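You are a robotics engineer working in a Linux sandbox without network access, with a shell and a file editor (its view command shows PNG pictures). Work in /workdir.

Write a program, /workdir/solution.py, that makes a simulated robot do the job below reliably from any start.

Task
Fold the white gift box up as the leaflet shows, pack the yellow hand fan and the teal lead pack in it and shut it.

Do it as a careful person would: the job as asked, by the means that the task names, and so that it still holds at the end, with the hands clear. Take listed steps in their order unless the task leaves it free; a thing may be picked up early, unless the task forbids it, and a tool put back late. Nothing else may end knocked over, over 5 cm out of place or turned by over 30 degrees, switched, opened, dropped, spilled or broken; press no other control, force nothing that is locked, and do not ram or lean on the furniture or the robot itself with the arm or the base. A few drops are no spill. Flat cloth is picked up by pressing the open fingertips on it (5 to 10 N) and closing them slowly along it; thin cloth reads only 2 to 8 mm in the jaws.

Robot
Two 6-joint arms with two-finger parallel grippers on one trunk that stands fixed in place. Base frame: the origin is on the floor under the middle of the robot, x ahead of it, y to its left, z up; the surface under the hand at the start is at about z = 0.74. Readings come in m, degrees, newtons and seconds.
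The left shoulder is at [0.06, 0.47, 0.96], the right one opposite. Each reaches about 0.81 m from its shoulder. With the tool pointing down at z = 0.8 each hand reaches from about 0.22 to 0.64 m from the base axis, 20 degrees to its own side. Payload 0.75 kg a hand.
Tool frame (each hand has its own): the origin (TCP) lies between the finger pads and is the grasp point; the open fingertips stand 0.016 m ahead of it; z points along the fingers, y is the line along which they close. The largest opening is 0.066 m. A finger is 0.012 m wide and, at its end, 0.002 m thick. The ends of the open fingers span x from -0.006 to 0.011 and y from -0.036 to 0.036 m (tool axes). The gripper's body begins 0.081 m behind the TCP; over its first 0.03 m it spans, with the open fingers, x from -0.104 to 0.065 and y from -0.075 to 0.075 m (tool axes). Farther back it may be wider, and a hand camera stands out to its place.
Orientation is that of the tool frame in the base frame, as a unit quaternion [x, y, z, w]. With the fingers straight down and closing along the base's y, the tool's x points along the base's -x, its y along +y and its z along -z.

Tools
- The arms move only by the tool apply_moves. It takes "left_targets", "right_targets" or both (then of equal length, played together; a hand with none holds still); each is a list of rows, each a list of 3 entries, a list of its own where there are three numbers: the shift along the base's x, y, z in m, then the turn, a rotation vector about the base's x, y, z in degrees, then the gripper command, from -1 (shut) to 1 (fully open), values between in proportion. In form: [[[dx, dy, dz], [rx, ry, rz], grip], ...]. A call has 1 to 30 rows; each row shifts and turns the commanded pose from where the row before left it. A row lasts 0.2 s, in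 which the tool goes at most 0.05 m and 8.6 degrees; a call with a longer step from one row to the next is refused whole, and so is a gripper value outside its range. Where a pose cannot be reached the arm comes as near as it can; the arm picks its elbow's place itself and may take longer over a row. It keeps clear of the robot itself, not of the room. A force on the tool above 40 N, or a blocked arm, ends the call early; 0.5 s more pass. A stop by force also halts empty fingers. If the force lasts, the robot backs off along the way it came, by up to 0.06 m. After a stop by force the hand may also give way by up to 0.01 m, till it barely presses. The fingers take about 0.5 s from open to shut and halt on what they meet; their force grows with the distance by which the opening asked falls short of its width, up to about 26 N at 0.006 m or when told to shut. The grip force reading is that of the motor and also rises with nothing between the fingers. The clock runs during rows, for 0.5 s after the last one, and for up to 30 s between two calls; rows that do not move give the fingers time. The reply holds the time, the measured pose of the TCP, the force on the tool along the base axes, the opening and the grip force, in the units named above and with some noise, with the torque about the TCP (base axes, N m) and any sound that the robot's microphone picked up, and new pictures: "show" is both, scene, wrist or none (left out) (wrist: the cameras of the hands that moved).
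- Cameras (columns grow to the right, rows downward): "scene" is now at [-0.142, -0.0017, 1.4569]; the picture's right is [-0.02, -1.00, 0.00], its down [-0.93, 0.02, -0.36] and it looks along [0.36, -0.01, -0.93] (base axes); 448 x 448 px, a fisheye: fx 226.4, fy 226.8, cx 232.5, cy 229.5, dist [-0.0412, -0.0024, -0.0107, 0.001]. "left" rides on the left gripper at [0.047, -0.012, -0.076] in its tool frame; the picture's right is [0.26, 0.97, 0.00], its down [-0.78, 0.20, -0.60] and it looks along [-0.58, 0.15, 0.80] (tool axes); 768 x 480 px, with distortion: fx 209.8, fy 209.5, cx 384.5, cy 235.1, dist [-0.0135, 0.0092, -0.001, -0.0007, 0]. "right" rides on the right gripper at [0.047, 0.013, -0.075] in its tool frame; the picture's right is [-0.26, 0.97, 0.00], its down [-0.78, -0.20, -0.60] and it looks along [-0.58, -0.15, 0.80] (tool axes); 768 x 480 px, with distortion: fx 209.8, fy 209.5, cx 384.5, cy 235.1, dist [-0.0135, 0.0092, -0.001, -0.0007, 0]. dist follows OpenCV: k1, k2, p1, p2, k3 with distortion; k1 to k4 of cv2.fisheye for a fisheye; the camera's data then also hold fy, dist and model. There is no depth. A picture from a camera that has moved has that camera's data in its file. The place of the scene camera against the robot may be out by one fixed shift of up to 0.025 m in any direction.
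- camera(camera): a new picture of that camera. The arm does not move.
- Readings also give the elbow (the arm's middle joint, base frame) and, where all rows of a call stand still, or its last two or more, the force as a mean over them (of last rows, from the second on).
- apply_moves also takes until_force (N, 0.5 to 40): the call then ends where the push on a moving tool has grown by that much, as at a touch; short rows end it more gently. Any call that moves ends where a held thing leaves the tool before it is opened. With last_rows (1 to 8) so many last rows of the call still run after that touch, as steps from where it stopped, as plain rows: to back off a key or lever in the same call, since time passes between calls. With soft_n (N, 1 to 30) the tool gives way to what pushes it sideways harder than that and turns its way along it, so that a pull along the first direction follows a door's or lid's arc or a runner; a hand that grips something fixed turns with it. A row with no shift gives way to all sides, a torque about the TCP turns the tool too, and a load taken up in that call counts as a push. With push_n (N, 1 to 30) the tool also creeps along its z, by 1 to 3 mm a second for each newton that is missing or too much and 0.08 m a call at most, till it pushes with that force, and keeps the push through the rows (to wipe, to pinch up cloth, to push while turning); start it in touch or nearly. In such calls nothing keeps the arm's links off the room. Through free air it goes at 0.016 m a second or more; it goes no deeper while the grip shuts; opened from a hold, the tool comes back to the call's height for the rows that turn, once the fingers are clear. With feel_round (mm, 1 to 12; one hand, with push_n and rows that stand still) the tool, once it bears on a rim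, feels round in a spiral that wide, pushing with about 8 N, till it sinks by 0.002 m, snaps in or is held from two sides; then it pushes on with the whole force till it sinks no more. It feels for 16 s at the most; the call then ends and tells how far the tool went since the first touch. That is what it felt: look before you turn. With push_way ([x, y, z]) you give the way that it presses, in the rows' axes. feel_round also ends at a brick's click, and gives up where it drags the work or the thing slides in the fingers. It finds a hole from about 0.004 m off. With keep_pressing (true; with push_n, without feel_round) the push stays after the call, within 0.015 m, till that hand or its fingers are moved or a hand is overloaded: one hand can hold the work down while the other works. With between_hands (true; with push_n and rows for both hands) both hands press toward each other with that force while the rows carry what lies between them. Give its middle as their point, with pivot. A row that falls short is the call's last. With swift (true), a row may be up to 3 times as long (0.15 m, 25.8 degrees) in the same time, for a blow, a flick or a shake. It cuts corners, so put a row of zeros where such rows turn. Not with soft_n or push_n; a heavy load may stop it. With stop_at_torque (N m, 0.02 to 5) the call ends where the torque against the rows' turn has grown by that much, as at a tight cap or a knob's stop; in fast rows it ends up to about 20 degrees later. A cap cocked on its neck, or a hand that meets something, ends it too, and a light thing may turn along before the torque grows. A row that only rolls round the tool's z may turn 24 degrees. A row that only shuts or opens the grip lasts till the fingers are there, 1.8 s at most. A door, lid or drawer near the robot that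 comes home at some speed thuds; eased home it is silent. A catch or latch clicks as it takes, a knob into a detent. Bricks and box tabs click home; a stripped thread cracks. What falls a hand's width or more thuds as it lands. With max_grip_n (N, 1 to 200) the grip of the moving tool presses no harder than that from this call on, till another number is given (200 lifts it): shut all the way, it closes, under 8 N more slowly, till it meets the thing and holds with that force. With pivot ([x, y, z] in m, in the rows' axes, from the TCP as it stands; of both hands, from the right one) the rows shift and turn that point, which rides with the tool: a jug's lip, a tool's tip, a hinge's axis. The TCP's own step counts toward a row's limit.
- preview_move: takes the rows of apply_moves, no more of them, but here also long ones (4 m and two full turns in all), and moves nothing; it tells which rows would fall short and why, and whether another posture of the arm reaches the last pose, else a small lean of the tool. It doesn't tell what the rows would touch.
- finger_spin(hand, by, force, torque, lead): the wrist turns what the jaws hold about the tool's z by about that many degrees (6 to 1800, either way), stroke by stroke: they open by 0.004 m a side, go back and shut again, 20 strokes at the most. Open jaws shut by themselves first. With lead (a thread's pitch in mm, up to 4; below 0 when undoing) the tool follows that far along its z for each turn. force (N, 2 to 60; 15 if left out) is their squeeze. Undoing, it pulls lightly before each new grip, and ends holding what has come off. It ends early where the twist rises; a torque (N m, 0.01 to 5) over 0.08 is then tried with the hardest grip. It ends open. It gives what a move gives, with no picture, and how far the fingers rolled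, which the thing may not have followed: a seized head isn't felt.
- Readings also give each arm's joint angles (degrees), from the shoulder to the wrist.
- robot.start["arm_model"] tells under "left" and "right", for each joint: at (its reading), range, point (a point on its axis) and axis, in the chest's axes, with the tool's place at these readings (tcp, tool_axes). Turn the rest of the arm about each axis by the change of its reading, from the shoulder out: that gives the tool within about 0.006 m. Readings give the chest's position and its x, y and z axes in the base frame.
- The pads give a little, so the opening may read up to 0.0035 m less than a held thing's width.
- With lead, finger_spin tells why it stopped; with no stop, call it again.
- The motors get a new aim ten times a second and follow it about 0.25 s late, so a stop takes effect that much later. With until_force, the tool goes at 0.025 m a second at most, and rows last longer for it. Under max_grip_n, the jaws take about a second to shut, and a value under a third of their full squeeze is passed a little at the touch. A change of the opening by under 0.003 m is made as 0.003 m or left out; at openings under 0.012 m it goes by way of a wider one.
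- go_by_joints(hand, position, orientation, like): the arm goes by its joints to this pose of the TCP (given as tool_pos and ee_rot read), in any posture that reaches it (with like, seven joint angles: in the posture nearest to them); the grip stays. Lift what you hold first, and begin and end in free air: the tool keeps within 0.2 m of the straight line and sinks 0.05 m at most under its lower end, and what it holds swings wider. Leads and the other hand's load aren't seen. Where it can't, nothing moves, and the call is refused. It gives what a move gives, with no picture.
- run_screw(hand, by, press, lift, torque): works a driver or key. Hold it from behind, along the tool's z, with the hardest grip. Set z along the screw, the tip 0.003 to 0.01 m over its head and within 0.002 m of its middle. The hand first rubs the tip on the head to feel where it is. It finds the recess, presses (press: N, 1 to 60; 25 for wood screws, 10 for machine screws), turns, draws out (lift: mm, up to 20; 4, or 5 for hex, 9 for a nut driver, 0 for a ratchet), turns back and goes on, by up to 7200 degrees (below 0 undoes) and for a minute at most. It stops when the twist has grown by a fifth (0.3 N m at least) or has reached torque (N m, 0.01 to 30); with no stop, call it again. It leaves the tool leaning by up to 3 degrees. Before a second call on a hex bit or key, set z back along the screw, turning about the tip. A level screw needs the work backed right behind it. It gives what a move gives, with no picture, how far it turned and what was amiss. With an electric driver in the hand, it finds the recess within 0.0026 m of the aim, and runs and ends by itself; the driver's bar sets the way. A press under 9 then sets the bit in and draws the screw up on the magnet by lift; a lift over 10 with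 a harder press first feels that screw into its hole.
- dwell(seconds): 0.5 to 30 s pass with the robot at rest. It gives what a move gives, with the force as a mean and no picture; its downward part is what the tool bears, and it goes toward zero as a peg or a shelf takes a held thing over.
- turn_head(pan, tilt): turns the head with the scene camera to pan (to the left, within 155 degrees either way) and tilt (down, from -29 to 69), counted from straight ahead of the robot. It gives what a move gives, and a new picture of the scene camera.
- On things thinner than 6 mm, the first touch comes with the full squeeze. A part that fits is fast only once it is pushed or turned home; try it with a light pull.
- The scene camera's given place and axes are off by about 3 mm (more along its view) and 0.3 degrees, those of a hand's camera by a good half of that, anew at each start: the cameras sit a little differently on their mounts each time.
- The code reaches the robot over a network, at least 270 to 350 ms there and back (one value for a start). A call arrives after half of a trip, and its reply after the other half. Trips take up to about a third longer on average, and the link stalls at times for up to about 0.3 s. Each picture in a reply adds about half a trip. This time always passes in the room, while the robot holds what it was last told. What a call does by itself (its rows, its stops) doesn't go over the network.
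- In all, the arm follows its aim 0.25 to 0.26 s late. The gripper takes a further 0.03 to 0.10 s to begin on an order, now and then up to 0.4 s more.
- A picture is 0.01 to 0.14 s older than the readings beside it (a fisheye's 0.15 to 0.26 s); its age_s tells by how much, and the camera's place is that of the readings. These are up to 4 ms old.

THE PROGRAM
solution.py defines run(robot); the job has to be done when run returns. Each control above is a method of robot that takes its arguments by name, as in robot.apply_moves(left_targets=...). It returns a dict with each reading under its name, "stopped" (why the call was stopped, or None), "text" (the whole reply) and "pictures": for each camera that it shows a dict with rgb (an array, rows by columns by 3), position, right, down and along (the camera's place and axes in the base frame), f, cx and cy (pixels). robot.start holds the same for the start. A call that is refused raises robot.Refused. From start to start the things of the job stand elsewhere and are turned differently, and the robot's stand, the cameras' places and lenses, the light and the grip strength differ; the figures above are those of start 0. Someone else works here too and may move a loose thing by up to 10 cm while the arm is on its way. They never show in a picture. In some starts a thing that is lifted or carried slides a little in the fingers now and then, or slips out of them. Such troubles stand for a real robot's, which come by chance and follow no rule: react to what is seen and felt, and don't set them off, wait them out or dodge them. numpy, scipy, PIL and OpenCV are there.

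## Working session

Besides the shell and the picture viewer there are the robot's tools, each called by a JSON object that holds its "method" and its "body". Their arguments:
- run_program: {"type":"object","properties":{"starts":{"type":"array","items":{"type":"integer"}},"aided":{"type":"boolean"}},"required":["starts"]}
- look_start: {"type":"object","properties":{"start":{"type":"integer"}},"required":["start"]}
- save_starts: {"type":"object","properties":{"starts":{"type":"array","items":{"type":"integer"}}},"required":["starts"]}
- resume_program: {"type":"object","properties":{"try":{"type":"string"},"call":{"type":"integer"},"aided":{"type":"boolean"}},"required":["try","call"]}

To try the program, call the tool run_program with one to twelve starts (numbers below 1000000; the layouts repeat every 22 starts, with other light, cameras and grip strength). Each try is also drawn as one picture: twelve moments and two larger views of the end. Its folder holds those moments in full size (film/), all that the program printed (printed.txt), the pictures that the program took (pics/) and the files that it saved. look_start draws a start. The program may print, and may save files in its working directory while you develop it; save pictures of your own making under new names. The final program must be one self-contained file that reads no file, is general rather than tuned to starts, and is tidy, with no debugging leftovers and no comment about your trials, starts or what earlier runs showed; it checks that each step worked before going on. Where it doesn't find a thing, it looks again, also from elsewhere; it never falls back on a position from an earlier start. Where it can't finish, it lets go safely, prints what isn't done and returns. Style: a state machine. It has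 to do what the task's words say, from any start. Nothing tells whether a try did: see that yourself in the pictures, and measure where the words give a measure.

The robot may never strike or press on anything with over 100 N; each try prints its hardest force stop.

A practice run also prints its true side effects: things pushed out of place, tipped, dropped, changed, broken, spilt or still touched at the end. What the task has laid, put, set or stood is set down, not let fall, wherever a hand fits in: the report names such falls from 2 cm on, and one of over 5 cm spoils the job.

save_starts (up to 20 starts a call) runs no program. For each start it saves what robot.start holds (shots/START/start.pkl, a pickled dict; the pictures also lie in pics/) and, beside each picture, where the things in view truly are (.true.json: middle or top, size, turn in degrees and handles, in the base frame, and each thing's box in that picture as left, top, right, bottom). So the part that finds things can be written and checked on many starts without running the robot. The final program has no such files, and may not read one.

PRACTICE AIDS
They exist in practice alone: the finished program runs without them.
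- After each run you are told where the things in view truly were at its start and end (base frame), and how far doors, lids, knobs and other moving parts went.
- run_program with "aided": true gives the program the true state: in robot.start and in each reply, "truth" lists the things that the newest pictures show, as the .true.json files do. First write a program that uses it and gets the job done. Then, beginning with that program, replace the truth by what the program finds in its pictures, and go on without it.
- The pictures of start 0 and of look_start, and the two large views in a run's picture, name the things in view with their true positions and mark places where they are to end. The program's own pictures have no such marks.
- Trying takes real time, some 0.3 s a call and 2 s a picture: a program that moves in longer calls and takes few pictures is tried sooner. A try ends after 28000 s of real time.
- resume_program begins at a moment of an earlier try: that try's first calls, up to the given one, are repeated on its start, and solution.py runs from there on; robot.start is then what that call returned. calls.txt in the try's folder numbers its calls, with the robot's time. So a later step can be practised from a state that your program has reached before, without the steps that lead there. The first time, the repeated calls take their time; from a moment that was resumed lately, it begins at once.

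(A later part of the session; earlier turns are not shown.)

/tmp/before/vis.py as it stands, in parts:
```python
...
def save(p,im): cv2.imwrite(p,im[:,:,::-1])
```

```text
truly, at the end (base frame, m): white gift box middle [0.388, -0.004, 0.741], turned -93.0 degrees; white gift box right wall top middle [0.382, -0.12, 0.816], turned to 96.6 degrees (shut 90.0, open 0.0); white gift box left wall top middle [0.394, 0.112, 0.816], turned to 87.3 degrees (shut 90.0, open 0.0); white gift box right lid wing middle [0.384, -0.112, 0.786], turned to 94.6 degrees (shut 90.0, open 0.0); white gift box left lid wing middle [0.395, 0.105, 0.786], turned to 91.2 degrees (shut 90.0, open 0.0); white gift box right outer wall middle [0.382, -0.122, 0.779], turned to 89.7 degrees (shut 90.0, open 0.0); white gift box left outer wall middle [0.394, 0.114, 0.779], turned to 89.7 degrees (shut 90.0, open 0.0); white gift box right inner wall middle [0.382, -0.117, 0.779], turned to 82.8 degrees (shut 90.0, open 0.0); white gift box left inner wall middle [0.394, 0.109, 0.779], turned to 92.1 degrees (shut 90.0, open 0.0); white gift box lid middle [0.388, -0.004, 0.814], turned to 91.4 degrees (shut 90.0, open 0.0); white gift box back wall middle [0.441, -0.007, 0.779], turned to 90.8 degrees (shut 90.0, open 0.0); white gift box front wall middle [0.334, -0.001, 0.778], turned to 89.4 degrees (shut 90.0, open 0.0); white gift box tuck flap middle [0.336, -0.001, 0.777], turned to 88.2 degrees (shut 90.0, open 0.0); gift box leaflet middle [0.76, -0.001, 0.873], turned -86.0 degrees
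truly, parts that move: white gift box left wall top turns from 90 (shut) to 0 (open) degrees: 0 at the start, -3.4 to 91.4 on the way, 87.3 at the end; white gift box left outer wall turns from 90 (shut) to 0 (open) degrees: -0 at the start, -0.3 to 90.3 on the way, 89.7 at the end; white gift box left inner wall turns from 90 (shut) to 0 (open) degrees: 0 at the start, 0 to 104.7 on the way, 92.1 at the end; white gift box left back ear turns from 90 (shut) to 0 (open) degrees: 0 at the start, -72.7 to 152.8 on the way, 89.5 at the end; white gift box left front ear turns from 90 (shut) to 0 (open) degrees: -0 at the start, -73.9 to 162.7 on the way, 89.5 at the end; white gift box left lid wing turns from 90 (shut) to 0 (open) degrees: 0 at the start, 0 to 172 on the way, 91.2 at the end; white gift box back wall turns from 90 (shut) to 0 (open) degrees: -0 at the start, -0 to 164.7 on the way, 90.8 at the end; white gift box front wall turns from 90 (shut) to 0 (open) degrees: -0 at the start, -0 to 163.2 on the way, 89.4 at the end
Done: the box is folded, packed and shut.

start 206: the program ran to its end; ended at 974 s after 452 calls; force stops 0; side effects: none; picture: runs/094_start206/film.png
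truly, at the start (base frame, m): white gift box middle [0.296, -0.035, 0.741], turned -106.0 degrees; yellow hand fan middle [0.389, 0.4, 0.774], turned 90.0 degrees; white gift box inside top [0.3, -0.036, 0.742], turned -106.0 degrees; teal lead pack middle [0.542, -0.295, 0.751], turned -152.0 degrees; white gift box right back ear middle [0.343, -0.194, 0.741], turned to 0.0 degrees (shut 90.0, open 0.0); white gift box back wall middle [0.384, -0.061, 0.741], turned to -0.0 degrees (shut 90.0, open 0.0); white gift box right outer wall middle [0.253, -0.185, 0.741], turned to -0.0 degrees (shut 90.0, open 0.0); white gift box right wall top middle [0.242, -0.223, 0.741], turned to 0.0 degrees (shut 90.0, open 0.0); white gift box right lid wing middle [0.432, -0.218, 0.741], turned to 0.0 degrees (shut 90.0, open 0.0); white gift box lid middle [0.47, -0.086, 0.741], turned to -0.0 degrees (shut 90.0, open 0.0); white gift box right front ear middle [0.172, -0.145, 0.741], turned to -0.0 degrees (shut 90.0, open 0.0); white gift box front wall middle [0.209, -0.01, 0.741], turned to -0.0 degrees (shut 90.0, open 0.0); white gift box right inner wall middle [0.231, -0.261, 0.741], turned to 0.0 degrees (shut 90.0, open 0.0); white gift box left wall top middle [0.351, 0.153, 0.741], turned to 0.0 degrees (shut 90.0, open 0.0); white gift box left outer wall middle [0.34, 0.115, 0.741], turned to -0.0 degrees (shut 90.0, open 0.0); white gift box left inner wall middle [0.362, 0.19, 0.741], turned to 0.0 degrees (shut 90.0, open 0.0)
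truly, at the end (base frame, m): white gift box middle [0.363, -0.003, 0.741], turned -85.0 degrees; white gift box right wall top middle [0.373, -0.118, 0.816], turned to 96.7 degrees (shut 90.0, open 0.0); white gift box left wall top middle [0.352, 0.113, 0.816], turned to 86.4 degrees (shut 90.0, open 0.0); white gift box right lid wing middle [0.37, -0.112, 0.794], turned to 91.4 degrees (shut 90.0, open 0.0); white gift box right outer wall middle [0.374, -0.121, 0.779], turned to 89.7 degrees (shut 90.0, open 0.0); white gift box right inner wall middle [0.373, -0.116, 0.779], turned to 82.7 degrees (shut 90.0, open 0.0); white gift box left outer wall middle [0.352, 0.115, 0.779], turned to 89.7 degrees (shut 90.0, open 0.0); white gift box left inner wall middle [0.352, 0.11, 0.779], turned to 93.1 degrees (shut 90.0, open 0.0); white gift box lid middle [0.363, -0.003, 0.822], turned to 82.6 degrees (shut 90.0, open 0.0); white gift box tuck flap middle [0.311, -0.007, 0.793], turned to 96.4 degrees (shut 90.0, open 0.0); white gift box back wall middle [0.415, 0.002, 0.779], turned to 90.8 degrees (shut 90.0, open 0.0); white gift box front wall middle [0.309, -0.008, 0.778], turned to 89.4 degrees (shut 90.0, open 0.0); gift box leaflet middle [0.757, 0.024, 0.873], turned -91.0 degrees
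truly, parts that move: white gift box right back ear turns from 90 (shut) to 0 (open) degrees: 0 at the start, -75.3 to 154.5 on the way, 89.5 at the end; white gift box back wall turns from 90 (shut) to 0 (open) degrees: -0 at the start, -0 to 165.6 on the way, 90.8 at the end; white gift box right outer wall turns from 90 (shut) to 0 (open) degrees: -0 at the start, -0 to 90.3 on the way, 89.7 at the end; white gift box right wall top turns from 90 (shut) to 0 (open) degrees: 0 at the start, 0 to 97.1 on the way, 96.7 at the end; white gift box right lid wing turns from 90 (shut) to 0 (open) degrees: 0 at the start, 0 to 172 on the way, 91.4 at the end; white gift box lid turns from 90 (shut) to 0 (open) degrees: -0 at the start, -140 to 91.5 on the way, 82.6 at the end; white gift box right front ear turns from 90 (shut) to 0 (open) degrees: -0 at the start, -71.4 to 165 on the way, 89.5 at the end; white gift box front wall turns from 90 (shut) to 0 (open) degrees: -0 at the start, -0 to 162.2 on the way, 89.4 at the end
Trouble in "press the lid shut": the lid has sprung open.
Trouble in "press the lid shut": the lid has sprung open.
Trouble in "press the lid shut": the lid has sprung open.
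Trouble in "press the lid shut": the lid has sprung open.
Not done: press the lid shut.

start 207: the program ran to its end; ended at 479 s after 219 calls; force stops 0; side effects: none; picture: runs/094_start207/film.png
truly, at the start (base frame, m): white gift box middle [0.299, -0.058, 0.741], turned -105.0 degrees; yellow hand fan middle [0.451, 0.248, 0.774], turned -67.0 degrees; white gift box inside top [0.303, -0.059, 0.742], turned -105.0 degrees; teal lead pack middle [0.295, -0.485, 0.751], turned -116.0 degrees; white gift box right lid wing middle [0.439, -0.237, 0.741], turned to 0.0 degrees (shut 90.0, open 0.0); white gift box left outer wall middle [0.339, 0.093, 0.741], turned to -0.0 degrees (shut 90.0, open 0.0); white gift box left front ear middle [0.249, 0.1, 0.741], turned to -0.0 degrees (shut 90.0, open 0.0); white gift box front wall middle [0.212, -0.035, 0.741], turned to -0.0 degrees (shut 90.0, open 0.0); white gift box right back ear middle [0.35, -0.216, 0.741], turned to 0.0 degrees (shut 90.0, open 0.0); white gift box left wall top middle [0.349, 0.132, 0.741], turned to 0.0 degrees (shut 90.0, open 0.0); white gift box left back ear middle [0.421, 0.055, 0.741], turned to 0.0 degrees (shut 90.0, open 0.0); white gift box back wall middle [0.388, -0.081, 0.741], turned to -0.0 degrees (shut 90.0, open 0.0); white gift box left inner wall middle [0.359, 0.17, 0.741], turned to 0.0 degrees (shut 90.0, open 0.0); white gift box right inner wall middle [0.24, -0.285, 0.741], turned to 0.0 degrees (shut 90.0, open 0.0); white gift box right wall top middle [0.25, -0.247, 0.741], turned to 0.0 degrees (shut 90.0, open 0.0); white gift box right outer wall middle [0.26, -0.209, 0.741], turned to -0.0 degrees (shut 90.0, open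 0.0)
truly, at the end (base frame, m): white gift box middle [0.378, 0.007, 0.741], turned -93.0 degrees; yellow hand fan middle [0.415, 0.454, 0.778], turned 0.0 degrees; white gift box inside top [0.382, 0.007, 0.742], turned -93.0 degrees; teal lead pack middle [0.419, -0.373, 0.751], turned 180.0 degrees; white gift box right lid wing middle [0.486, -0.135, 0.819], turned to 23.7 degrees (shut 90.0, open 0.0); white gift box left lid wing middle [0.503, 0.112, 0.836], turned to 86.6 degrees (shut 90.0, open 0.0); white gift box right back ear middle [0.442, -0.131, 0.775], turned to -37.8 degrees (shut 90.0, open 0.0); white gift box left back ear middle [0.455, 0.14, 0.775], turned to -29.8 degrees (shut 90.0, open 0.0); white gift box left front ear middle [0.318, 0.146, 0.777], turned to -36.7 degrees (shut 90.0, open 0.0); white gift box right front ear middle [0.302, -0.123, 0.777], turned to -36.9 degrees (shut 90.0, open 0.0); white gift box right wall top middle [0.366, -0.188, 0.741], turned to 0.5 degrees (shut 90.0, open 0.0); white gift box left wall top middle [0.389, 0.203, 0.741], turned to -0.1 degrees (shut 90.0, open 0.0); white gift box right inner wall middle [0.364, -0.227, 0.742], turned to 0.5 degrees (shut 90.0, open 0.0); white gift box left inner wall middle [0.392, 0.242, 0.741], turned to -0.1 degrees (shut 90.0, open 0.0); white gift box left outer wall middle [0.387, 0.163, 0.741], turned to 0.1 degrees (shut 90.0, open 0.0); white gift box right outer wall middle [0.369, -0.148, 0.741], turned to 0.0 degrees (shut 90.0, open 0.0)
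truly, parts that move: white gift box right lid wing turns from 90 (shut) to 0 (open) degrees: 0 at the start, 0 to 172 on the way, 23.7 at the end; white gift box left outer wall turns from 90 (shut) to 0 (open) degrees: -0 at the start, -0.4 to 0.3 on the way, 0.1 at the end; white gift box left front ear turns from 90 (shut) to 0 (open) degrees: -0 at the start, -72.5 to 1.3 on the way, -36.7 at the end; white gift box front wall turns from 90 (shut) to 0 (open) degrees: -0 at the start, -0 to 162.6 on the way, 91.7 at the end; white gift box right back ear turns from 90 (shut) to 0 (open) degrees: 0 at the start, -74.9 to 0.1 on the way, -37.8 at the end; white gift box left wall top turns from 90 (shut) to 0 (open) degrees: 0 at the start, -0.2 to 0.1 on the way, -0.1 at the end; white gift box left back ear turns from 90 (shut) to 0 (open) degrees: 0 at the start, -74.9 to 0.1 on the way, -29.8 at the end; white gift box back wall turns from 90 (shut) to 0 (open) degrees: -0 at the start, -0 to 165.3 on the way, 82.8 at the end
Trouble in "turn in the back ears": the back ear is not in the left jaws.
Trouble in "turn in the back ears": the back ear is not in the right jaws.
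Trouble in "turn in the back ears": the back ear is not in the right jaws.
Trouble in "turn in the back ears": the back ear is not in the right jaws.
Not done: turn in the back ears, turn in the front ears, fold the left side, fold the right side, pack the lead pack, pack the hand fan, fold the wings in, swing the lid over, tuck the flap in, press the lid shut.

start 208: the program ran to its end; ended at 852 s after 378 calls; force stops 0; side effects: none; picture: runs/094_start208/film.png
truly, at the start (base frame, m): white gift box middle [0.323, 0.002, 0.741], turned -120.0 degrees; yellow hand fan middle [0.339, 0.397, 0.774], turned 154.0 degrees; white gift box inside top [0.327, 0.0, 0.742], turned -120.0 degrees; teal lead pack middle [0.363, -0.354, 0.751], turned -33.0 degrees; white gift box left wall top middle [0.422, 0.171, 0.741], turned to 0.0 degrees (shut 90.0, open 0.0); white gift box left outer wall middle [0.402, 0.137, 0.741], turned to -0.0 degrees (shut 90.0, open 0.0); white gift box left front ear middle [0.317, 0.168, 0.741], turned to -0.0 degrees (shut 90.0, open 0.0); white gift box left inner wall middle [0.442, 0.205, 0.741], turned to 0.0 degrees (shut 90.0, open 0.0); white gift box right back ear middle [0.329, -0.164, 0.741], turned to 0.0 degrees (shut 90.0, open 0.0); white gift box right outer wall middle [0.244, -0.133, 0.741], turned to -0.0 degrees (shut 90.0, open 0.0); white gift box back wall middle [0.402, -0.044, 0.741], turned to -0.0 degrees (shut 90.0, open 0.0); white gift box left back ear middle [0.471, 0.077, 0.741], turned to 0.0 degrees (shut 90.0, open 0.0); white gift box right lid wing middle [0.409, -0.209, 0.741], turned to 0.0 degrees (shut 90.0, open 0.0); white gift box right wall top middle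 [0.224, -0.167, 0.741], turned to 0.0 degrees (shut 90.0, open 0.0); white gift box right inner wall middle [0.204, -0.201, 0.741], turned to 0.0 degrees (shut 90.0, open 0.0); white gift box lid middle [0.479, -0.089, 0.741], turned to -0.0 degrees (shut 90.0, open 0.0)
truly, at the end (base frame, m): white gift box middle [0.382, -0.002, 0.741], turned -91.0 degrees; white gift box right wall top middle [0.379, -0.118, 0.816], turned to 96.7 degrees (shut 90.0, open 0.0); white gift box left wall top middle [0.385, 0.114, 0.816], turned to 89.3 degrees (shut 90.0, open 0.0); white gift box right lid wing middle [0.381, -0.111, 0.786], turned to 92.2 degrees (shut 90.0, open 0.0); white gift box right outer wall middle [0.379, -0.121, 0.779], turned to 89.7 degrees (shut 90.0, open 0.0); white gift box left lid wing middle [0.385, 0.105, 0.786], turned to 96.3 degrees (shut 90.0, open 0.0); white gift box left outer wall middle [0.385, 0.116, 0.779], turned to 89.7 degrees (shut 90.0, open 0.0); white gift box right inner wall middle [0.38, -0.115, 0.779], turned to 82.8 degrees (shut 90.0, open 0.0); white gift box left inner wall middle [0.385, 0.111, 0.779], turned to 90.1 degrees (shut 90.0, open 0.0); white gift box lid middle [0.382, -0.002, 0.814], turned to 91.3 degrees (shut 90.0, open 0.0); white gift box back wall middle [0.435, -0.003, 0.779], turned to 91.0 degrees (shut 90.0, open 0.0); white gift box front wall middle [0.328, -0.001, 0.778], turned to 89.4 degrees (shut 90.0, open 0.0); white gift box tuck flap middle [0.33, -0.001, 0.777], turned to 88.4 degrees (shut 90.0, open 0.0); gift box leaflet middle [0.765, 0.024, 0.873], turned -90.0 degrees
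truly, parts that move: white gift box left wall top turns from 90 (shut) to 0 (open) degrees: 0 at the start, -3.1 to 100.6 on the way, 89.3 at the end; white gift box left outer wall turns from 90 (shut) to 0 (open) degrees: -0 at the start, -0.6 to 90.2 on the way, 89.7 at the end; white gift box left front ear turns from 90 (shut) to 0 (open) degrees: -0 at the start, -74.8 to 163 on the way, 89.5 at the end; white gift box left inner wall turns from 90 (shut) to 0 (open) degrees: 0 at the start, 0 to 97 on the way, 90.1 at the end; white gift box right back ear turns from 90 (shut) to 0 (open) degrees: 0 at the start, -75.2 to 154.4 on the way, 89.5 at the end; white gift box right outer wall turns from 90 (shut) to 0 (open) degrees: -0 at the start, -0 to 90.3 on the way, 89.7 at the end; white gift box back wall turns from 90 (shut) to 0 (open) degrees: -0 at the start, -0 to 165.4 on the way, 91 at the end; white gift box left back ear turns from 90 (shut) to 0 (open) degrees: 0 at the start, -75.2 to 152.5 on the way, 89.5 at the end
Done: the box is folded, packed and shut.

start 209: the program ran to its end; ended at 789 s after 362 calls; force stops 0; side effects: none; picture: runs/094_start209/film.png
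truly, at the start (base frame, m): white gift box middle [0.291, 0.08, 0.741], turned -77.0 degrees; yellow hand fan middle [0.433, 0.377, 0.774], turned 113.0 degrees; white gift box inside top [0.295, 0.081, 0.742], turned -77.0 degrees; teal lead pack middle [0.486, -0.211, 0.751], turned 34.0 degrees; white gift box left lid wing middle [0.435, 0.256, 0.741], turned to 0.0 degrees (shut 90.0, open 0.0); white gift box left back ear middle [0.346, 0.236, 0.741], turned to 0.0 degrees (shut 90.0, open 0.0); white gift box left inner wall middle [0.237, 0.309, 0.741], turned to 0.0 degrees (shut 90.0, open 0.0); white gift box right outer wall middle [0.327, -0.072, 0.741], turned to -0.0 degrees (shut 90.0, open 0.0); white gift box right front ear middle [0.236, -0.077, 0.741], turned to -0.0 degrees (shut 90.0, open 0.0); white gift box left wall top middle [0.246, 0.27, 0.741], turned to 0.0 degrees (shut 90.0, open 0.0); white gift box right wall top middle [0.336, -0.111, 0.741], turned to 0.0 degrees (shut 90.0, open 0.0); white gift box left outer wall middle [0.255, 0.232, 0.741], turned to -0.0 degrees (shut 90.0, open 0.0); white gift box right inner wall middle [0.345, -0.149, 0.741], turned to 0.0 degrees (shut 90.0, open 0.0); white gift box lid middle [0.467, 0.121, 0.741], turned to -0.0 degrees (shut 90.0, open 0.0); white gift box right back ear middle [0.41, -0.036, 0.741], turned to 0.0 degrees (shut 90.0, open 0.0); white gift box tuck flap middle [0.551, 0.141, 0.741], turned to -0.0 degrees (shut 90.0, open 0.0)
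truly, at the end (base frame, m): white gift box middle [0.387, -0.007, 0.741], turned -94.0 degrees; white gift box right wall top middle [0.379, -0.123, 0.816], turned to 96.7 degrees (shut 90.0, open 0.0); white gift box left wall top middle [0.395, 0.109, 0.816], turned to 88.6 degrees (shut 90.0, open 0.0); white gift box right lid wing middle [0.381, -0.114, 0.786], turned to 96.3 degrees (shut 90.0, open 0.0); white gift box right outer wall middle [0.379, -0.125, 0.779], turned to 89.7 degrees (shut 90.0, open 0.0); white gift box right inner wall middle [0.379, -0.12, 0.779], turned to 82.7 degrees (shut 90.0, open 0.0); white gift box left lid wing middle [0.396, 0.101, 0.786], turned to 93.9 degrees (shut 90.0, open 0.0); white gift box left outer wall middle [0.395, 0.111, 0.779], turned to 89.7 degrees (shut 90.0, open 0.0); white gift box left inner wall middle [0.395, 0.106, 0.779], turned to 90.9 degrees (shut 90.0, open 0.0); white gift box left back ear middle [0.424, 0.107, 0.776], turned to 89.5 degrees (shut 90.0, open 0.0); white gift box lid middle [0.387, -0.007, 0.814], turned to 91.5 degrees (shut 90.0, open 0.0); white gift box back wall middle [0.44, -0.011, 0.779], turned to 90.8 degrees (shut 90.0, open 0.0); white gift box front wall middle [0.333, -0.003, 0.778], turned to 89.4 degrees (shut 90.0, open 0.0); white gift box tuck flap middle [0.335, -0.004, 0.777], turned to 88.2 degrees (shut 90.0, open 0.0); gift box leaflet middle [0.712, 0.063, 0.873], turned -92.0 degrees; manual carton middle [0.7, -0.45, 0.795], turned -88.0 degrees
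truly, parts that move: white gift box left lid wing turns from 90 (shut) to 0 (open) degrees: 0 at the start, 0 to 172 on the way, 93.9 at the end; white gift box left back ear turns from 90 (shut) to 0 (open) degrees: 0 at the start, -75.9 to 152.3 on the way, 89.5 at the end; white gift box left inner wall turns from 90 (shut) to 0 (open) degrees: 0 at the start, 0 to 106.5 on the way, 90.9 at the end; white gift box right outer wall turns from 90 (shut) to 0 (open) degrees: -0 at the start, -0.2 to 90.3 on the way, 89.7 at the end; white gift box right front ear turns from 90 (shut) to 0 (open) degrees: -0 at the start, -74.9 to 166.7 on the way, 89.5 at the end; white gift box left wall top turns from 90 (shut) to 0 (open) degrees: 0 at the start, -3.7 to 93.7 on the way, 88.6 at the end; white gift box right wall top turns from 90 (shut) to 0 (open) degrees: 0 at the start, -3.4 to 96.8 on the way, 96.7 at the end; white gift box left outer wall turns from 90 (shut) to 0 (open) degrees: -0 at the start, -0 to 90.3 on the way, 89.7 at the end
Done: the box is folded, packed and shut.

start 210: the program ran to its end; ended at 849 s after 371 calls; force stops 0; side effects: none; picture: runs/094_start210/film.png
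truly, at the start (base frame, m): white gift box middle [0.318, 0.058, 0.741], turned -96.0 degrees; yellow hand fan middle [0.437, 0.383, 0.774], turned 13.0 degrees; white gift box inside top [0.322, 0.058, 0.742], turned -96.0 degrees; teal lead pack middle [0.57, -0.195, 0.751], turned 61.0 degrees; white gift box left inner wall middle [0.341, 0.292, 0.741], turned to 0.0 degrees (shut 90.0, open 0.0); white gift box left wall top middle [0.337, 0.253, 0.741], turned to 0.0 degrees (shut 90.0, open 0.0); white gift box left outer wall middle [0.333, 0.213, 0.741], turned to -0.0 degrees (shut 90.0, open 0.0); white gift box left back ear middle [0.42, 0.188, 0.741], turned to 0.0 degrees (shut 90.0, open 0.0); white gift box left lid wing middle [0.511, 0.178, 0.741], turned to 0.0 degrees (shut 90.0, open 0.0); white gift box left front ear middle [0.243, 0.206, 0.741], turned to -0.0 degrees (shut 90.0, open 0.0); white gift box back wall middle [0.408, 0.049, 0.741], turned to -0.0 degrees (shut 90.0, open 0.0); white gift box lid middle [0.498, 0.04, 0.741], turned to -0.0 degrees (shut 90.0, open 0.0); white gift box front wall middle [0.228, 0.067, 0.741], turned to -0.0 degrees (shut 90.0, open 0.0)
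truly, at the end (base frame, m): white gift box right wall top middle [0.367, -0.125, 0.816], turned to 96.6 degrees (shut 90.0, open 0.0); white gift box left wall top middle [0.372, 0.107, 0.816], turned to 87.3 degrees (shut 90.0, open 0.0); white gift box right lid wing middle [0.368, -0.117, 0.786], turned to 93.5 degrees (shut 90.0, open 0.0); white gift box right outer wall middle [0.367, -0.127, 0.779], turned to 89.7 degrees (shut 90.0, open 0.0); white gift box left lid wing middle [0.372, 0.099, 0.786], turned to 94.9 degrees (shut 90.0, open 0.0); white gift box left outer wall middle [0.372, 0.109, 0.779], turned to 89.7 degrees (shut 90.0, open 0.0); white gift box right inner wall middle [0.367, -0.122, 0.779], turned to 82.8 degrees (shut 90.0, open 0.0); white gift box left inner wall middle [0.371, 0.104, 0.779], turned to 92.2 degrees (shut 90.0, open 0.0); white gift box lid middle [0.369, -0.009, 0.814], turned to 91.2 degrees (shut 90.0, open 0.0); white gift box back wall middle [0.422, -0.01, 0.779], turned to 91.0 degrees (shut 90.0, open 0.0); white gift box front wall middle [0.315, -0.008, 0.778], turned to 89.3 degrees (shut 90.0, open 0.0); white gift box tuck flap middle [0.317, -0.008, 0.777], turned to 88.4 degrees (shut 90.0, open 0.0); gift box leaflet middle [0.757, 0.068, 0.873], turned -89.0 degrees
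truly, parts that move: white gift box left inner wall turns from 90 (shut) to 0 (open) degrees: 0 at the start, 0 to 107 on the way, 92.2 at the end; white gift box left wall top turns from 90 (shut) to 0 (open) degrees: 0 at the start, -1.2 to 90.9 on the way, 87.3 at the end; white gift box left outer wall turns from 90 (shut) to 0 (open) degrees: -0 at the start, -0.2 to 90.3 on the way, 89.7 at the end; white gift box left back ear turns from 90 (shut) to 0 (open) degrees: 0 at the start, -73.1 to 153.8 on the way, 89.5 at the end; white gift box left lid wing turns from 90 (shut) to 0 (open) degrees: 0 at the start, 0 to 172 on the way, 94.9 at the end; white gift box left front ear turns from 90 (shut) to 0 (open) degrees: -0 at the start, -74.8 to 164.3 on the way, 89.5 at the end; white gift box back wall turns from 90 (shut) to 0 (open) degrees: -0 at the start, -0 to 164.7 on the way, 91 at the end; white gift box lid turns from 90 (shut) to 0 (open) degrees: -0 at the start, -140 to 91.3 on the way, 91.2 at the end
Done: the box is folded, packed and shut.

start 211: the program ran to its end; ended at 782 s after 362 calls; force stops 0; side effects: none; picture: runs/094_start211/film.png
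truly, at the start (base frame, m): white gift box middle [0.332, -0.047, 0.741], turned -90.0 degrees; yellow hand fan middle [0.507, 0.245, 0.774], turned -12.0 degrees; white gift box inside top [0.336, -0.047, 0.742], turned -90.0 degrees; teal lead pack middle [0.48, -0.331, 0.751], turned 77.0 degrees; white gift box right back ear middle [0.421, -0.187, 0.741], turned to 0.0 degrees (shut 90.0, open 0.0); white gift box right outer wall middle [0.332, -0.203, 0.741], turned to -0.0 degrees (shut 90.0, open 0.0); white gift box right wall top middle [0.332, -0.243, 0.741], turned to 0.0 degrees (shut 90.0, open 0.0); white gift box right inner wall middle [0.332, -0.282, 0.741], turned to 0.0 degrees (shut 90.0, open 0.0); white gift box right front ear middle [0.242, -0.187, 0.741], turned to -0.0 degrees (shut 90.0, open 0.0); white gift box right lid wing middle [0.512, -0.185, 0.741], turned to 0.0 degrees (shut 90.0, open 0.0); white gift box back wall middle [0.423, -0.047, 0.741], turned to -0.0 degrees (shut 90.0, open 0.0); white gift box lid middle [0.513, -0.047, 0.741], turned to -0.0 degrees (shut 90.0, open 0.0); white gift box front wall middle [0.241, -0.047, 0.741], turned to -0.0 degrees (shut 90.0, open 0.0); white gift box left front ear middle [0.242, 0.093, 0.741], turned to -0.0 degrees (shut 90.0, open 0.0); white gift box left outer wall middle [0.332, 0.109, 0.741], turned to -0.0 degrees (shut 90.0, open 0.0); white gift box left wall top middle [0.332, 0.149, 0.741], turned to 0.0 degrees (shut 90.0, open 0.0)
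truly, at the end (base frame, m): white gift box middle [0.375, 0.006, 0.741], turned -89.0 degrees; white gift box right wall top middle [0.377, -0.111, 0.816], turned to 90.2 degrees (shut 90.0, open 0.0); white gift box left wall top middle [0.372, 0.122, 0.816], turned to 88.5 degrees (shut 90.0, open 0.0); white gift box right lid wing middle [0.378, -0.104, 0.786], turned to 91.3 degrees (shut 90.0, open 0.0); white gift box left lid wing middle [0.374, 0.113, 0.786], turned to 94.5 degrees (shut 90.0, open 0.0); white gift box right outer wall middle [0.377, -0.113, 0.779], turned to 89.7 degrees (shut 90.0, open 0.0); white gift box left outer wall middle [0.372, 0.124, 0.779], turned to 89.7 degrees (shut 90.0, open 0.0); white gift box right inner wall middle [0.377, -0.108, 0.779], turned to 89.2 degrees (shut 90.0, open 0.0); white gift box left inner wall middle [0.372, 0.119, 0.779], turned to 91.0 degrees (shut 90.0, open 0.0); white gift box lid middle [0.375, 0.006, 0.814], turned to 91.4 degrees (shut 90.0, open 0.0); white gift box back wall middle [0.428, 0.007, 0.779], turned to 90.8 degrees (shut 90.0, open 0.0); white gift box front wall middle [0.321, 0.004, 0.778], turned to 89.4 degrees (shut 90.0, open 0.0); white gift box tuck flap middle [0.323, 0.005, 0.777], turned to 88.2 degrees (shut 90.0, open 0.0); gift box leaflet middle [0.762, -0.01, 0.873], turned -90.0 degrees
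truly, parts that move: white gift box right back ear turns from 90 (shut) to 0 (open) degrees: 0 at the start, -75.8 to 154.2 on the way, 89.5 at the end; white gift box right outer wall turns from 90 (shut) to 0 (open) degrees: -0 at the start, -0 to 90.3 on the way, 89.7 at the end; white gift box right wall top turns from 90 (shut) to 0 (open) degrees: 0 at the start, -1.1 to 99.4 on the way, 90.2 at the end; white gift box right inner wall turns from 90 (shut) to 0 (open) degrees: 0 at the start, -0.1 to 107.6 on the way, 89.2 at the end; white gift box right front ear turns from 90 (shut) to 0 (open) degrees: -0 at the start, -72.7 to 164.5 on the way, 89.5 at the end; white gift box right lid wing turns from 90 (shut) to 0 (open) degrees: 0 at the start, 0 to 172 on the way, 91.3 at the end; white gift box back wall turns from 90 (shut) to 0 (open) degrees: -0 at the start, -0 to 165.5 on the way, 90.8 at the end; white gift box lid turns from 90 (shut) to 0 (open) degrees: -0 at the start, -140 to 91.5 on the way, 91.4 at the end
Done: the box is folded, packed and shut.
```

View /workdir/runs/094_start207/film.png

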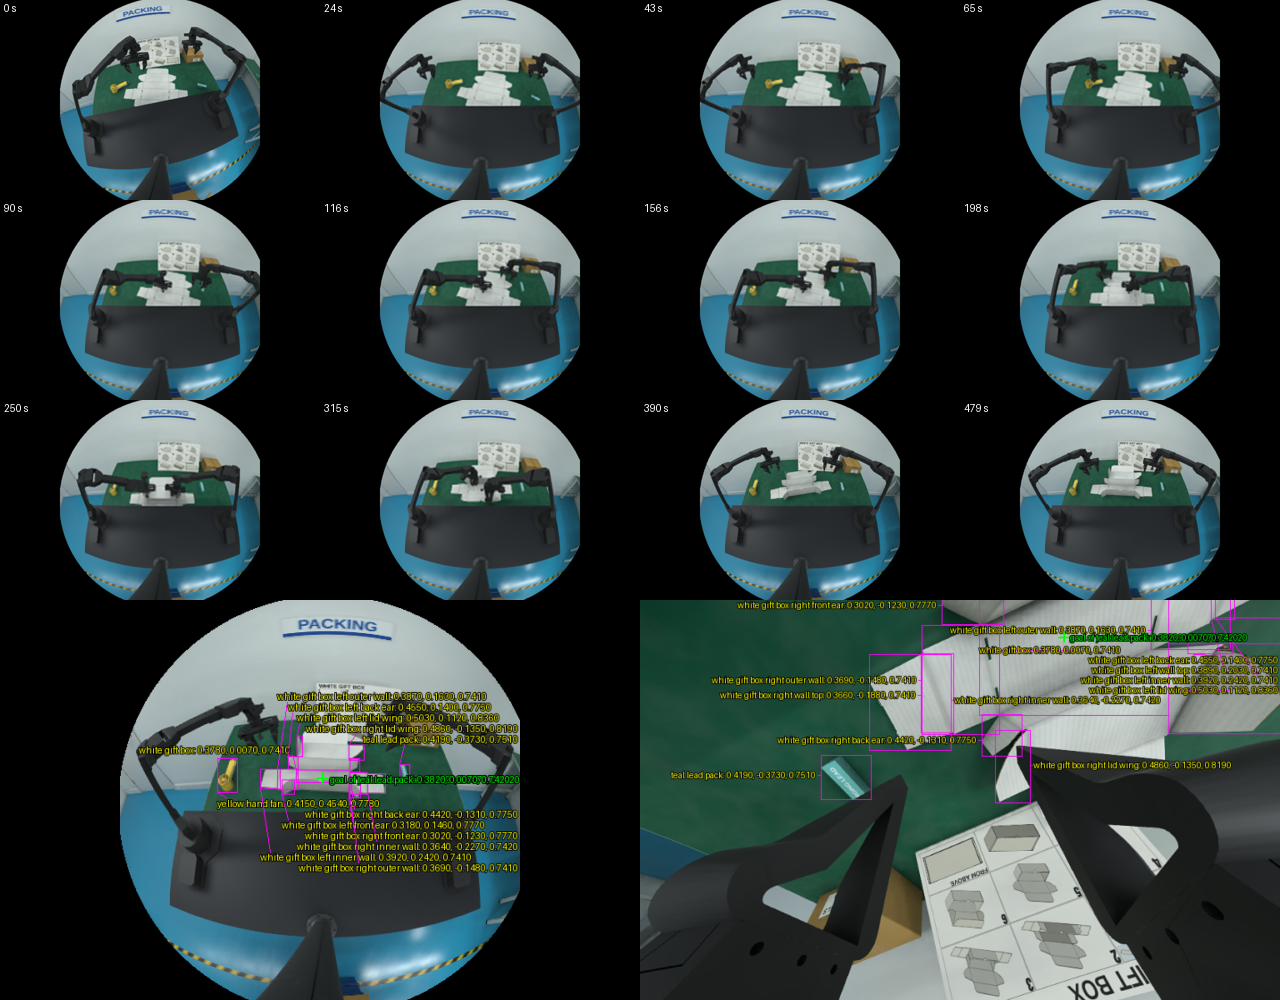

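```bash
cd /workdir; ls runs/094_start207 runs/094_start207/pics | head -120; wc runs/094_start207/calls.txt; sed -n 95,150p runs/094_start207/calls.txt | cut -c1-200; cat dev/dbg.py
```

```text
runs/094_start207:
calls.txt
film
film.png
pics
printed.txt
solution.py

runs/094_start207/pics:
000_left.json
000_left.png
000_right.json
000_right.png
000_scene.json
000_scene.png
003_scene.json
003_scene.png
004_left.json
004_left.png
004_right.json
004_right.png
005_left.json
005_left.png
005_right.json
005_right.png
007_left.json
007_left.png
007_right.json
007_right.png
008_left.json
008_left.png
008_right.json
008_right.png
013_scene.json
013_scene.png
014_left.json
014_left.png
015_right.json
015_right.png
019_right.json
019_right.png
021_right.json
021_right.png
034_scene.json
034_scene.png
035_left.json
035_left.png
036_right.json
036_right.png
040_left.json
040_left.png
043_left.json
043_left.png
061_right.json
061_right.png
104_left.json
104_left.png
109_left.json
109_left.png
151_right.json
151_right.png
157_left.json
157_left.png
158_right.json
158_right.png
163_right.json
163_right.png
202_left.json
202_left.png
203_right.json
203_right.png
213_scene.json
213_scene.png
214_left.json
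214_left.png
215_right.json
215_right.png
223_left.json
223_left.png
224_right.json
224_right.png
235_scene.json
235_scene.png
236_left.json
236_left.png
237_right.json
237_right.png
246_scene.json
246_scene.png
247_left.json
247_left.png
248_right.json
248_right.png
 219  876 4951 runs/094_start207/calls.txt
95 203.1 s apply_moves
96 205.1 s apply_moves
97 208.2 s apply_moves
98 210.8 s apply_moves
99 213.1 s apply_moves
100 216.4 s apply_moves
101 219.4 s apply_moves
102 221.8 s apply_moves
103 224.3 s apply_moves
104 227.2 s apply_moves
105 229.1 s apply_moves
106 232.3 s apply_moves
107 234.0 s apply_moves
108 236.2 s apply_moves
109 238.2 s apply_moves
110 240.3 s apply_moves
111 243.0 s apply_moves
112 245.4 s apply_moves
113 247.4 s apply_moves
114 249.6 s apply_moves
115 251.3 s apply_moves
116 253.0 s apply_moves
117 254.8 s apply_moves
118 257.2 s apply_moves
119 258.6 s apply_moves
120 261.9 s apply_moves
121 262.2 s camera
122 267.5 s apply_moves
123 268.8 s apply_moves
124 270.7 s apply_moves
125 272.8 s apply_moves
126 273.3 s camera
127 273.9 s camera
128 279.2 s apply_moves
129 280.7 s apply_moves
130 283.0 s apply_moves
131 283.4 s camera
132 288.4 s apply_moves
133 289.9 s apply_moves
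134 292.1 s apply_moves
135 294.6 s apply_moves
136 297.1 s apply_moves
137 298.7 s apply_moves
138 301.8 s apply_moves
139 303.3 s apply_moves
140 305.7 s apply_moves
141 308.2 s apply_moves
142 310.7 s apply_moves
143 312.4 s apply_moves
144 315.4 s apply_moves
145 316.9 s apply_moves
146 319.2 s apply_moves
147 321.8 s apply_moves
148 324.2 s apply_moves
149 325.9 s apply_moves
150 329.0 s apply_moves

import pickle,time,traceback,sys,base64
np.set_printoptions(precision=1,suppress=True,linewidth=200)
def short(n): return n if ' ' not in n else ''.join(w[0] for w in n.split())
TN={'back wall':'back','front wall':'front','lid':'lid','tuck flap':'flap'}
for _h in HANDS:
    for a,b in(('front ear','front ear'),('back ear','back ear'),('lid wing','wing'),('outer wall','outer'),('wall top','top'),('inner wall','inner')): TN[_h+' '+a]=_h+' '+b
def caller():
    f=sys._getframe(2); n=[]
    while f and len(n)<2:
        if f.f_code.co_name[0]not in'_<' and f.f_code.co_name not in('move','call','view','body','run','run_path','act','go_aside','inspect','roof_angles','lies_still','pinches'): n.append(f.f_code.co_name[:10])
        f=f.f_back
    return '<'.join(n)
OUT=[]; M=[]
def log(*a): OUT.append(' '.join(map(str,a)))
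Plain=Job; _ft=find_thing; _print=print
def find_thing(t,v,*a,**k):
    q,p=_ft(t,v,*a,**k); m=M[0]; tr=[x for k,x in m.tt.items() if t.name.split()[-1] in k]
    log('  . seen',t.name,v.name,'%.2f'%q,p,'err %s'%(p[:2]-m.gauge[:2]-np.array(tr[0]['centre'][:2])*1000) if tr and p is not None else ''); return q,p
def print(*a): log('>>',*a); _print(*a)
class Job(Plain):
    KEEP=('aim','lean','trim','clicks','latched','near','far','creased','tf','tb','tt','gauge')
    def __init__(s,robot):
        s.n0=0; s.log=[]; s.tag=''; s.tf={}; s.tb=None; s.last={}; s.tt={}; s.gauge=np.zeros(3); M[:]=[s]; s.hook=None
        Plain.__init__(s,robot); s.t0=time.time(); s.truth(robot.start)
        if 'STATE' in globals(): s.restore(*STATE[min(STATE,key=lambda t:abs(t-robot.start['time_s']))])
        body(s)
    @property
    def n(s): return s.n0+len(s.log)
    def truth(s,r):
        for t in r.get('truth') or []:
            n=t['name'].replace('white gift box','').strip(); s.tt[n]=t
            if 'now' in t: s.tf[TN.get(n,n)]=t['now']
            if n=='': s.tb=(round(t['centre'][0]*1000),round(t['centre'][1]*1000),t['yaw']+90,t.get('tilt'))
    def changes(s):
        now={short(k):round(v) for k,v in s.tf.items()}; now['box']=s.tb
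        for n,t in s.tt.items():
            if 'fan' in n or 'pack' in n: now[n.split()[-1]]=tuple(round(c*1000) for c in t['centre'])+(round(t['yaw']),round(t.get('tilt') or 0))
        d={k:v for k,v in now.items() if (s.last.get(k) is None or np.abs(np.array(v[:5],float)-s.last[k]).max()>1.5 if k in('box','fan','pack') else abs(v-s.last.get(k,0))>1)}; s.last.update(d)
        return ' '.join('%s=%s'%kv for kv in sorted(d.items())).replace(', ',',')
    def call(s,control,**a):
        s.tag=caller()
        if s.hook: s.hook(s,control,a)
        r=Plain.call(s,control,**a); s.truth(r)
        s.log.append(dict(tag=s.tag,control=control,r=r,goal={h:vars(g) for h,g in s.goal.items()},error=dict(s.sight.error),tf=dict(s.tf),tb=s.tb,tt=dict(s.tt),n=s.n+1,gauge=s.gauge,state=pickle.dumps(s.state())))
        snd=[l for l in r['text'].split('\n') if 'sound' in l or 'click' in l or 'hear' in l or 'reach' in l]
        if snd or r['stopped']: log('  !!',s.n,r['stopped'],snd)
        return r
    def move(s,paths,**k):
        Plain.move(s,paths,**k); c=s.changes() if s.tb else ''; t=''
        for h in paths:
            if s.box is None: break
            p=s.pose(h); e=(p.tip-s.goal[h].tip)@s.mirror(h)
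            if 'travel' not in s.tag or np.abs(e).max()>6: t+=' %s e%s'%(h[0],e.round().astype(int))+(' w%.1f'%p.gap if s.goal[h].gap<10 and p.gap>.3 else '')
        if t or c: log('#%d'%s.n,s.tag+t,'|',c)
    def pinches(s,h):
        ok=Plain.pinches(s,h)
        if not ok: log('  . MISSED',caller())
        return ok
    def roof_angles(s):
        r=Plain.roof_angles(s); log('  . roof %.0f %.0f'%r); return r
    def tell(s,what):
        b=s.box
        if s.log: s.log[-1]['state']=pickle.dumps(s.state())
        log('  '+what,s.n,'t%.0f'%s.reply['time_s'],b.place.round(),'err %s'%(b.place-s.gauge-s.tb[:3]) if s.tb else '',' '.join('%s=%.0f'%(short(f),a)+('/%.0f'%s.tf[f] if f in s.tf else '') for f,a in b.folds.items() if abs(a)>5 and f not in s.latched))
    def fit(s,views,box,*a,**k):
        n=Plain.fit(s,views,box,*a,**k); s.fits=getattr(s,'fits',[])[-2:]+[(n,box,views)]; return n
    def look(s,*a,**k): Plain.look(s,*a,**k); s.tell('look(%d)'%s.fits[-1][0])
    def inspect(s,cameras,*a,**k):
        s.fits=[]; Plain.inspect(s,cameras,*a,**k); O=Outlines(s.fits[0][2])
        s.tell('insp(%s)'%' '.join('%d+%d%s'%(n,O.score(b),'*'*(b is s.box)) for n,b,_ in s.fits))
    def state(s):
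        d={k:getattr(s,k) for k in s.KEEP}
        d.update(goal={h:vars(g) for h,g in s.goal.items()},error=s.sight.error,box=s.box and vars(s.box),plan=s.plan and vars(s.plan),same=s.box is s.plan,places={t.name:p for t,p in s.places.items()}); return d
    def restore(s,blob,n):
        d=pickle.loads(base64.b64decode(blob)); s.n0=n
        s.goal={h:Pose(**g) for h,g in d['goal'].items()}; s.sight.error=d['error']; s.box=Box(**d['box']); s.plan=s.box if d.get('same',1) else Box(**d['plan'])
        vars(s).update({k:d[k] for k in s.KEEP if k in d}); s.places={t:d['places'][t.name] for t in THINGS if d['places'].get(t.name) is not None}; s.changes()
        if 'latched' not in d: s.latched={f for f,a in s.box.folds.items() if a==90 and f not in('lid','flap') and 'wing' not in f}
    def done(s):
        if s.log: s.log[-1]['state']=pickle.dumps(s.state())
        pickle.dump(s.log,open('log.pkl','wb')); open('dbg.txt','w').write('\n'.join(OUT)+'\n'); _print('n%d'%s.n,'real %.0f'%(time.time()-s.t0),s.tb,'lid=%.0f'%s.tf.get('lid',0))
_fit=Sight.fit
def fit_logged(s,*a,**k):
    n=_fit(s,*a,**k)
    if k.get('learn'):
        m=M[0]; m.gauge=a[1].place-m.tb[:3] if m.tb else m.gauge; log('  survey',n,a[1].place,'gauge',m.gauge)
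    return n
Sight.fit=fit_logged
def wrap_state(name,action):
    def act(job):
        job.now=name; log('==',name,job.n,'t%.0f'%job.reply['time_s'])
        if job.log: job.log[-1]['state']=pickle.dumps(job.state())
        return action(job)
    return act
for _k,(_a,*_r) in list(STATES.items()): STATES[_k]=(wrap_state(_k,_a),*_r)
def begin(state,until=None):
    STATES['find the box']=(lambda job:state,None,None)
    if until: STATES[until]=(STATES[until][0],None,STATES[until][2])
_run=run
def run(robot):
    try: _run(robot)
    except Exception: print(traceback.format_exc().strip().split('\n')[-1][:200],[f.name+':%d'%f.lineno for f in traceback.extract_tb(sys.exc_info()[2])][1:])
    finally: M[0].done()
```

```bash
cd /workdir; cat runs/094_start207/pics/202_left.json; echo; python3 - <<'E'
from PIL import Image
d='runs/094_start207/pics/'
fs=['157_left','158_right','202_left','203_right','214_left','215_right']
im=Image.new('RGB',(2*640,3*400))
for i,f in enumerate(fs):
    im.paste(Image.open(d+f+'.png').resize((640,400)),((i%2)*640,(i//2)*400))
im.save('v.png')
E
sed -n 150,219p runs/094_start207/calls.txt | tr '\n' ';' | sed 's/apply_moves/m/g'; ls dev
```

```text
{"position": [0.3616, 0.2049, 1.0324], "right": [-0.3954, 0.8995, -0.1858], "down": [0.7422, 0.4321, 0.5123], "along": [0.5411, 0.0646, -0.8385], "f": 209.8, "cx": 384.5, "cy": 235.1, "fy": 209.5, "dist": [-0.0135, 0.0092, -0.001, -0.0007, 0], "model": "radial", "age_s": 0.016}
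150 329.0 s m;151 330.4 s m;152 332.7 s m;153 335.5 s m;154 337.9 s m;155 339.6 s m;156 343.7 s m;157 345.5 s m;158 347.2 s m;159 351.1 s m;160 355.1 s m;161 356.6 s m;162 359.7 s m;163 363.4 s m;164 364.9 s m;165 366.9 s m;166 367.3 s camera;167 367.8 s camera;168 374.6 s m;169 377.7 s m;170 378.8 s go_by_joints;171 379.9 s go_by_joints;172 381.4 s m;173 383.3 s m;174 388.2 s m;175 389.6 s m;176 390.0 s camera;177 390.5 s camera;178 391.1 s camera;179 394.5 s m;180 397.8 s m;181 401.6 s m;182 402.9 s m;183 404.8 s m;184 406.9 s m;185 408.3 s m;186 408.7 s camera;187 409.2 s camera;188 415.4 s m;189 416.9 s m;190 420.2 s m;191 421.4 s go_by_joints;192 422.5 s go_by_joints;193 423.9 s m;194 425.8 s m;195 430.9 s m;196 432.4 s m;197 432.8 s camera;198 433.3 s camera;199 433.8 s camera;200 439.9 s m;201 441.3 s m;202 444.4 s m;203 445.4 s go_by_joints;204 446.5 s go_by_joints;205 448.1 s m;206 449.9 s m;207 454.8 s m;208 455.1 s camera;209 455.6 s camera;210 456.1 s camera;211 462.2 s m;212 463.7 s m;213 466.7 s m;214 467.8 s go_by_joints;215 468.8 s go_by_joints;216 470.3 s m;217 472.1 s m;218 477.1 s m;219 478.6 s m;aim.py
an1.py
an10.py
an11.py
an12.py
an2.py
an3.py
an4.py
an5.py
an6.py
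an7.py
an8.py
an9.py
b1.py
b2.py
b20.py
b3.py
b4.py
b5.py
b6.py
b7.py
b8.py
b9.py
beds.py
dall
dbg.py
drift.py
dry.py
e1.py
e2.py
e3.py
e4.py
e5.py
e6.py
ft.py
inj.py
kin.py
lg.py
mot0.py
mot1.py
ov.py
p1_arm.py
p2_box.py
p3_see.py
p3t_things.py
p4_move.py
p5_hands.py
p6_job.py
p7_pack.py
p8_lid.py
p9_run.py
q1.py
q10.py
q11.py
q12.py
q13.py
q2.py
q3.py
q4.py
q5.py
q6.py
q7.py
q8.py
q9.py
roof.py
scoops.py
sec
sheet.py
slide.py
st.py
state.py
summ.py
t1.py
t10.py
t11.py
t12.py
t13.py
t14.py
t15.py
t16.py
t17.py
t18.py
t19.py
t2.py
t20.py
t21.py
t22.py
t23.py
t3.py
t4.py
t5.py
t6.py
t7.py
t8.py
t9.py
tr.py
viewer.py
vis.py
x0.py
x1.py
x2.py
x3.py
x4.py
x5.py
```

View /workdir/v.png

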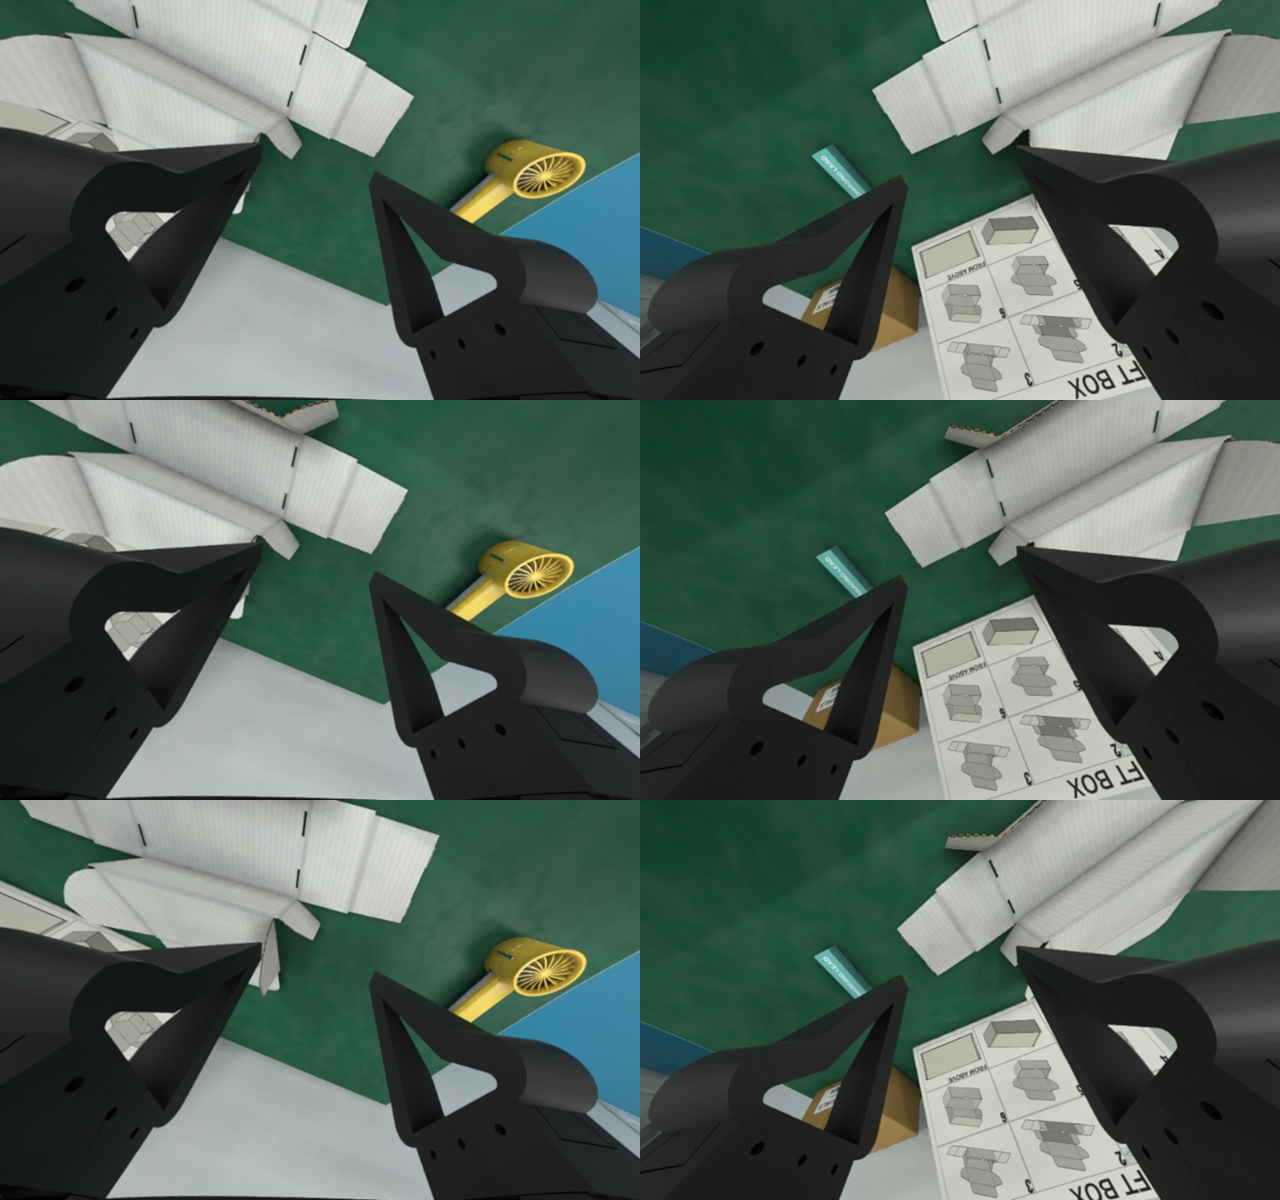

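{"method": "save_starts", "body": {"starts": [206,207]}}

```text
shots/206: start.pkl, pics/000_scene.true.json, pics/000_right.true.json, pics/000_left.true.json
shots/207: start.pkl, pics/000_scene.true.json, pics/000_right.true.json, pics/000_left.true.json
```

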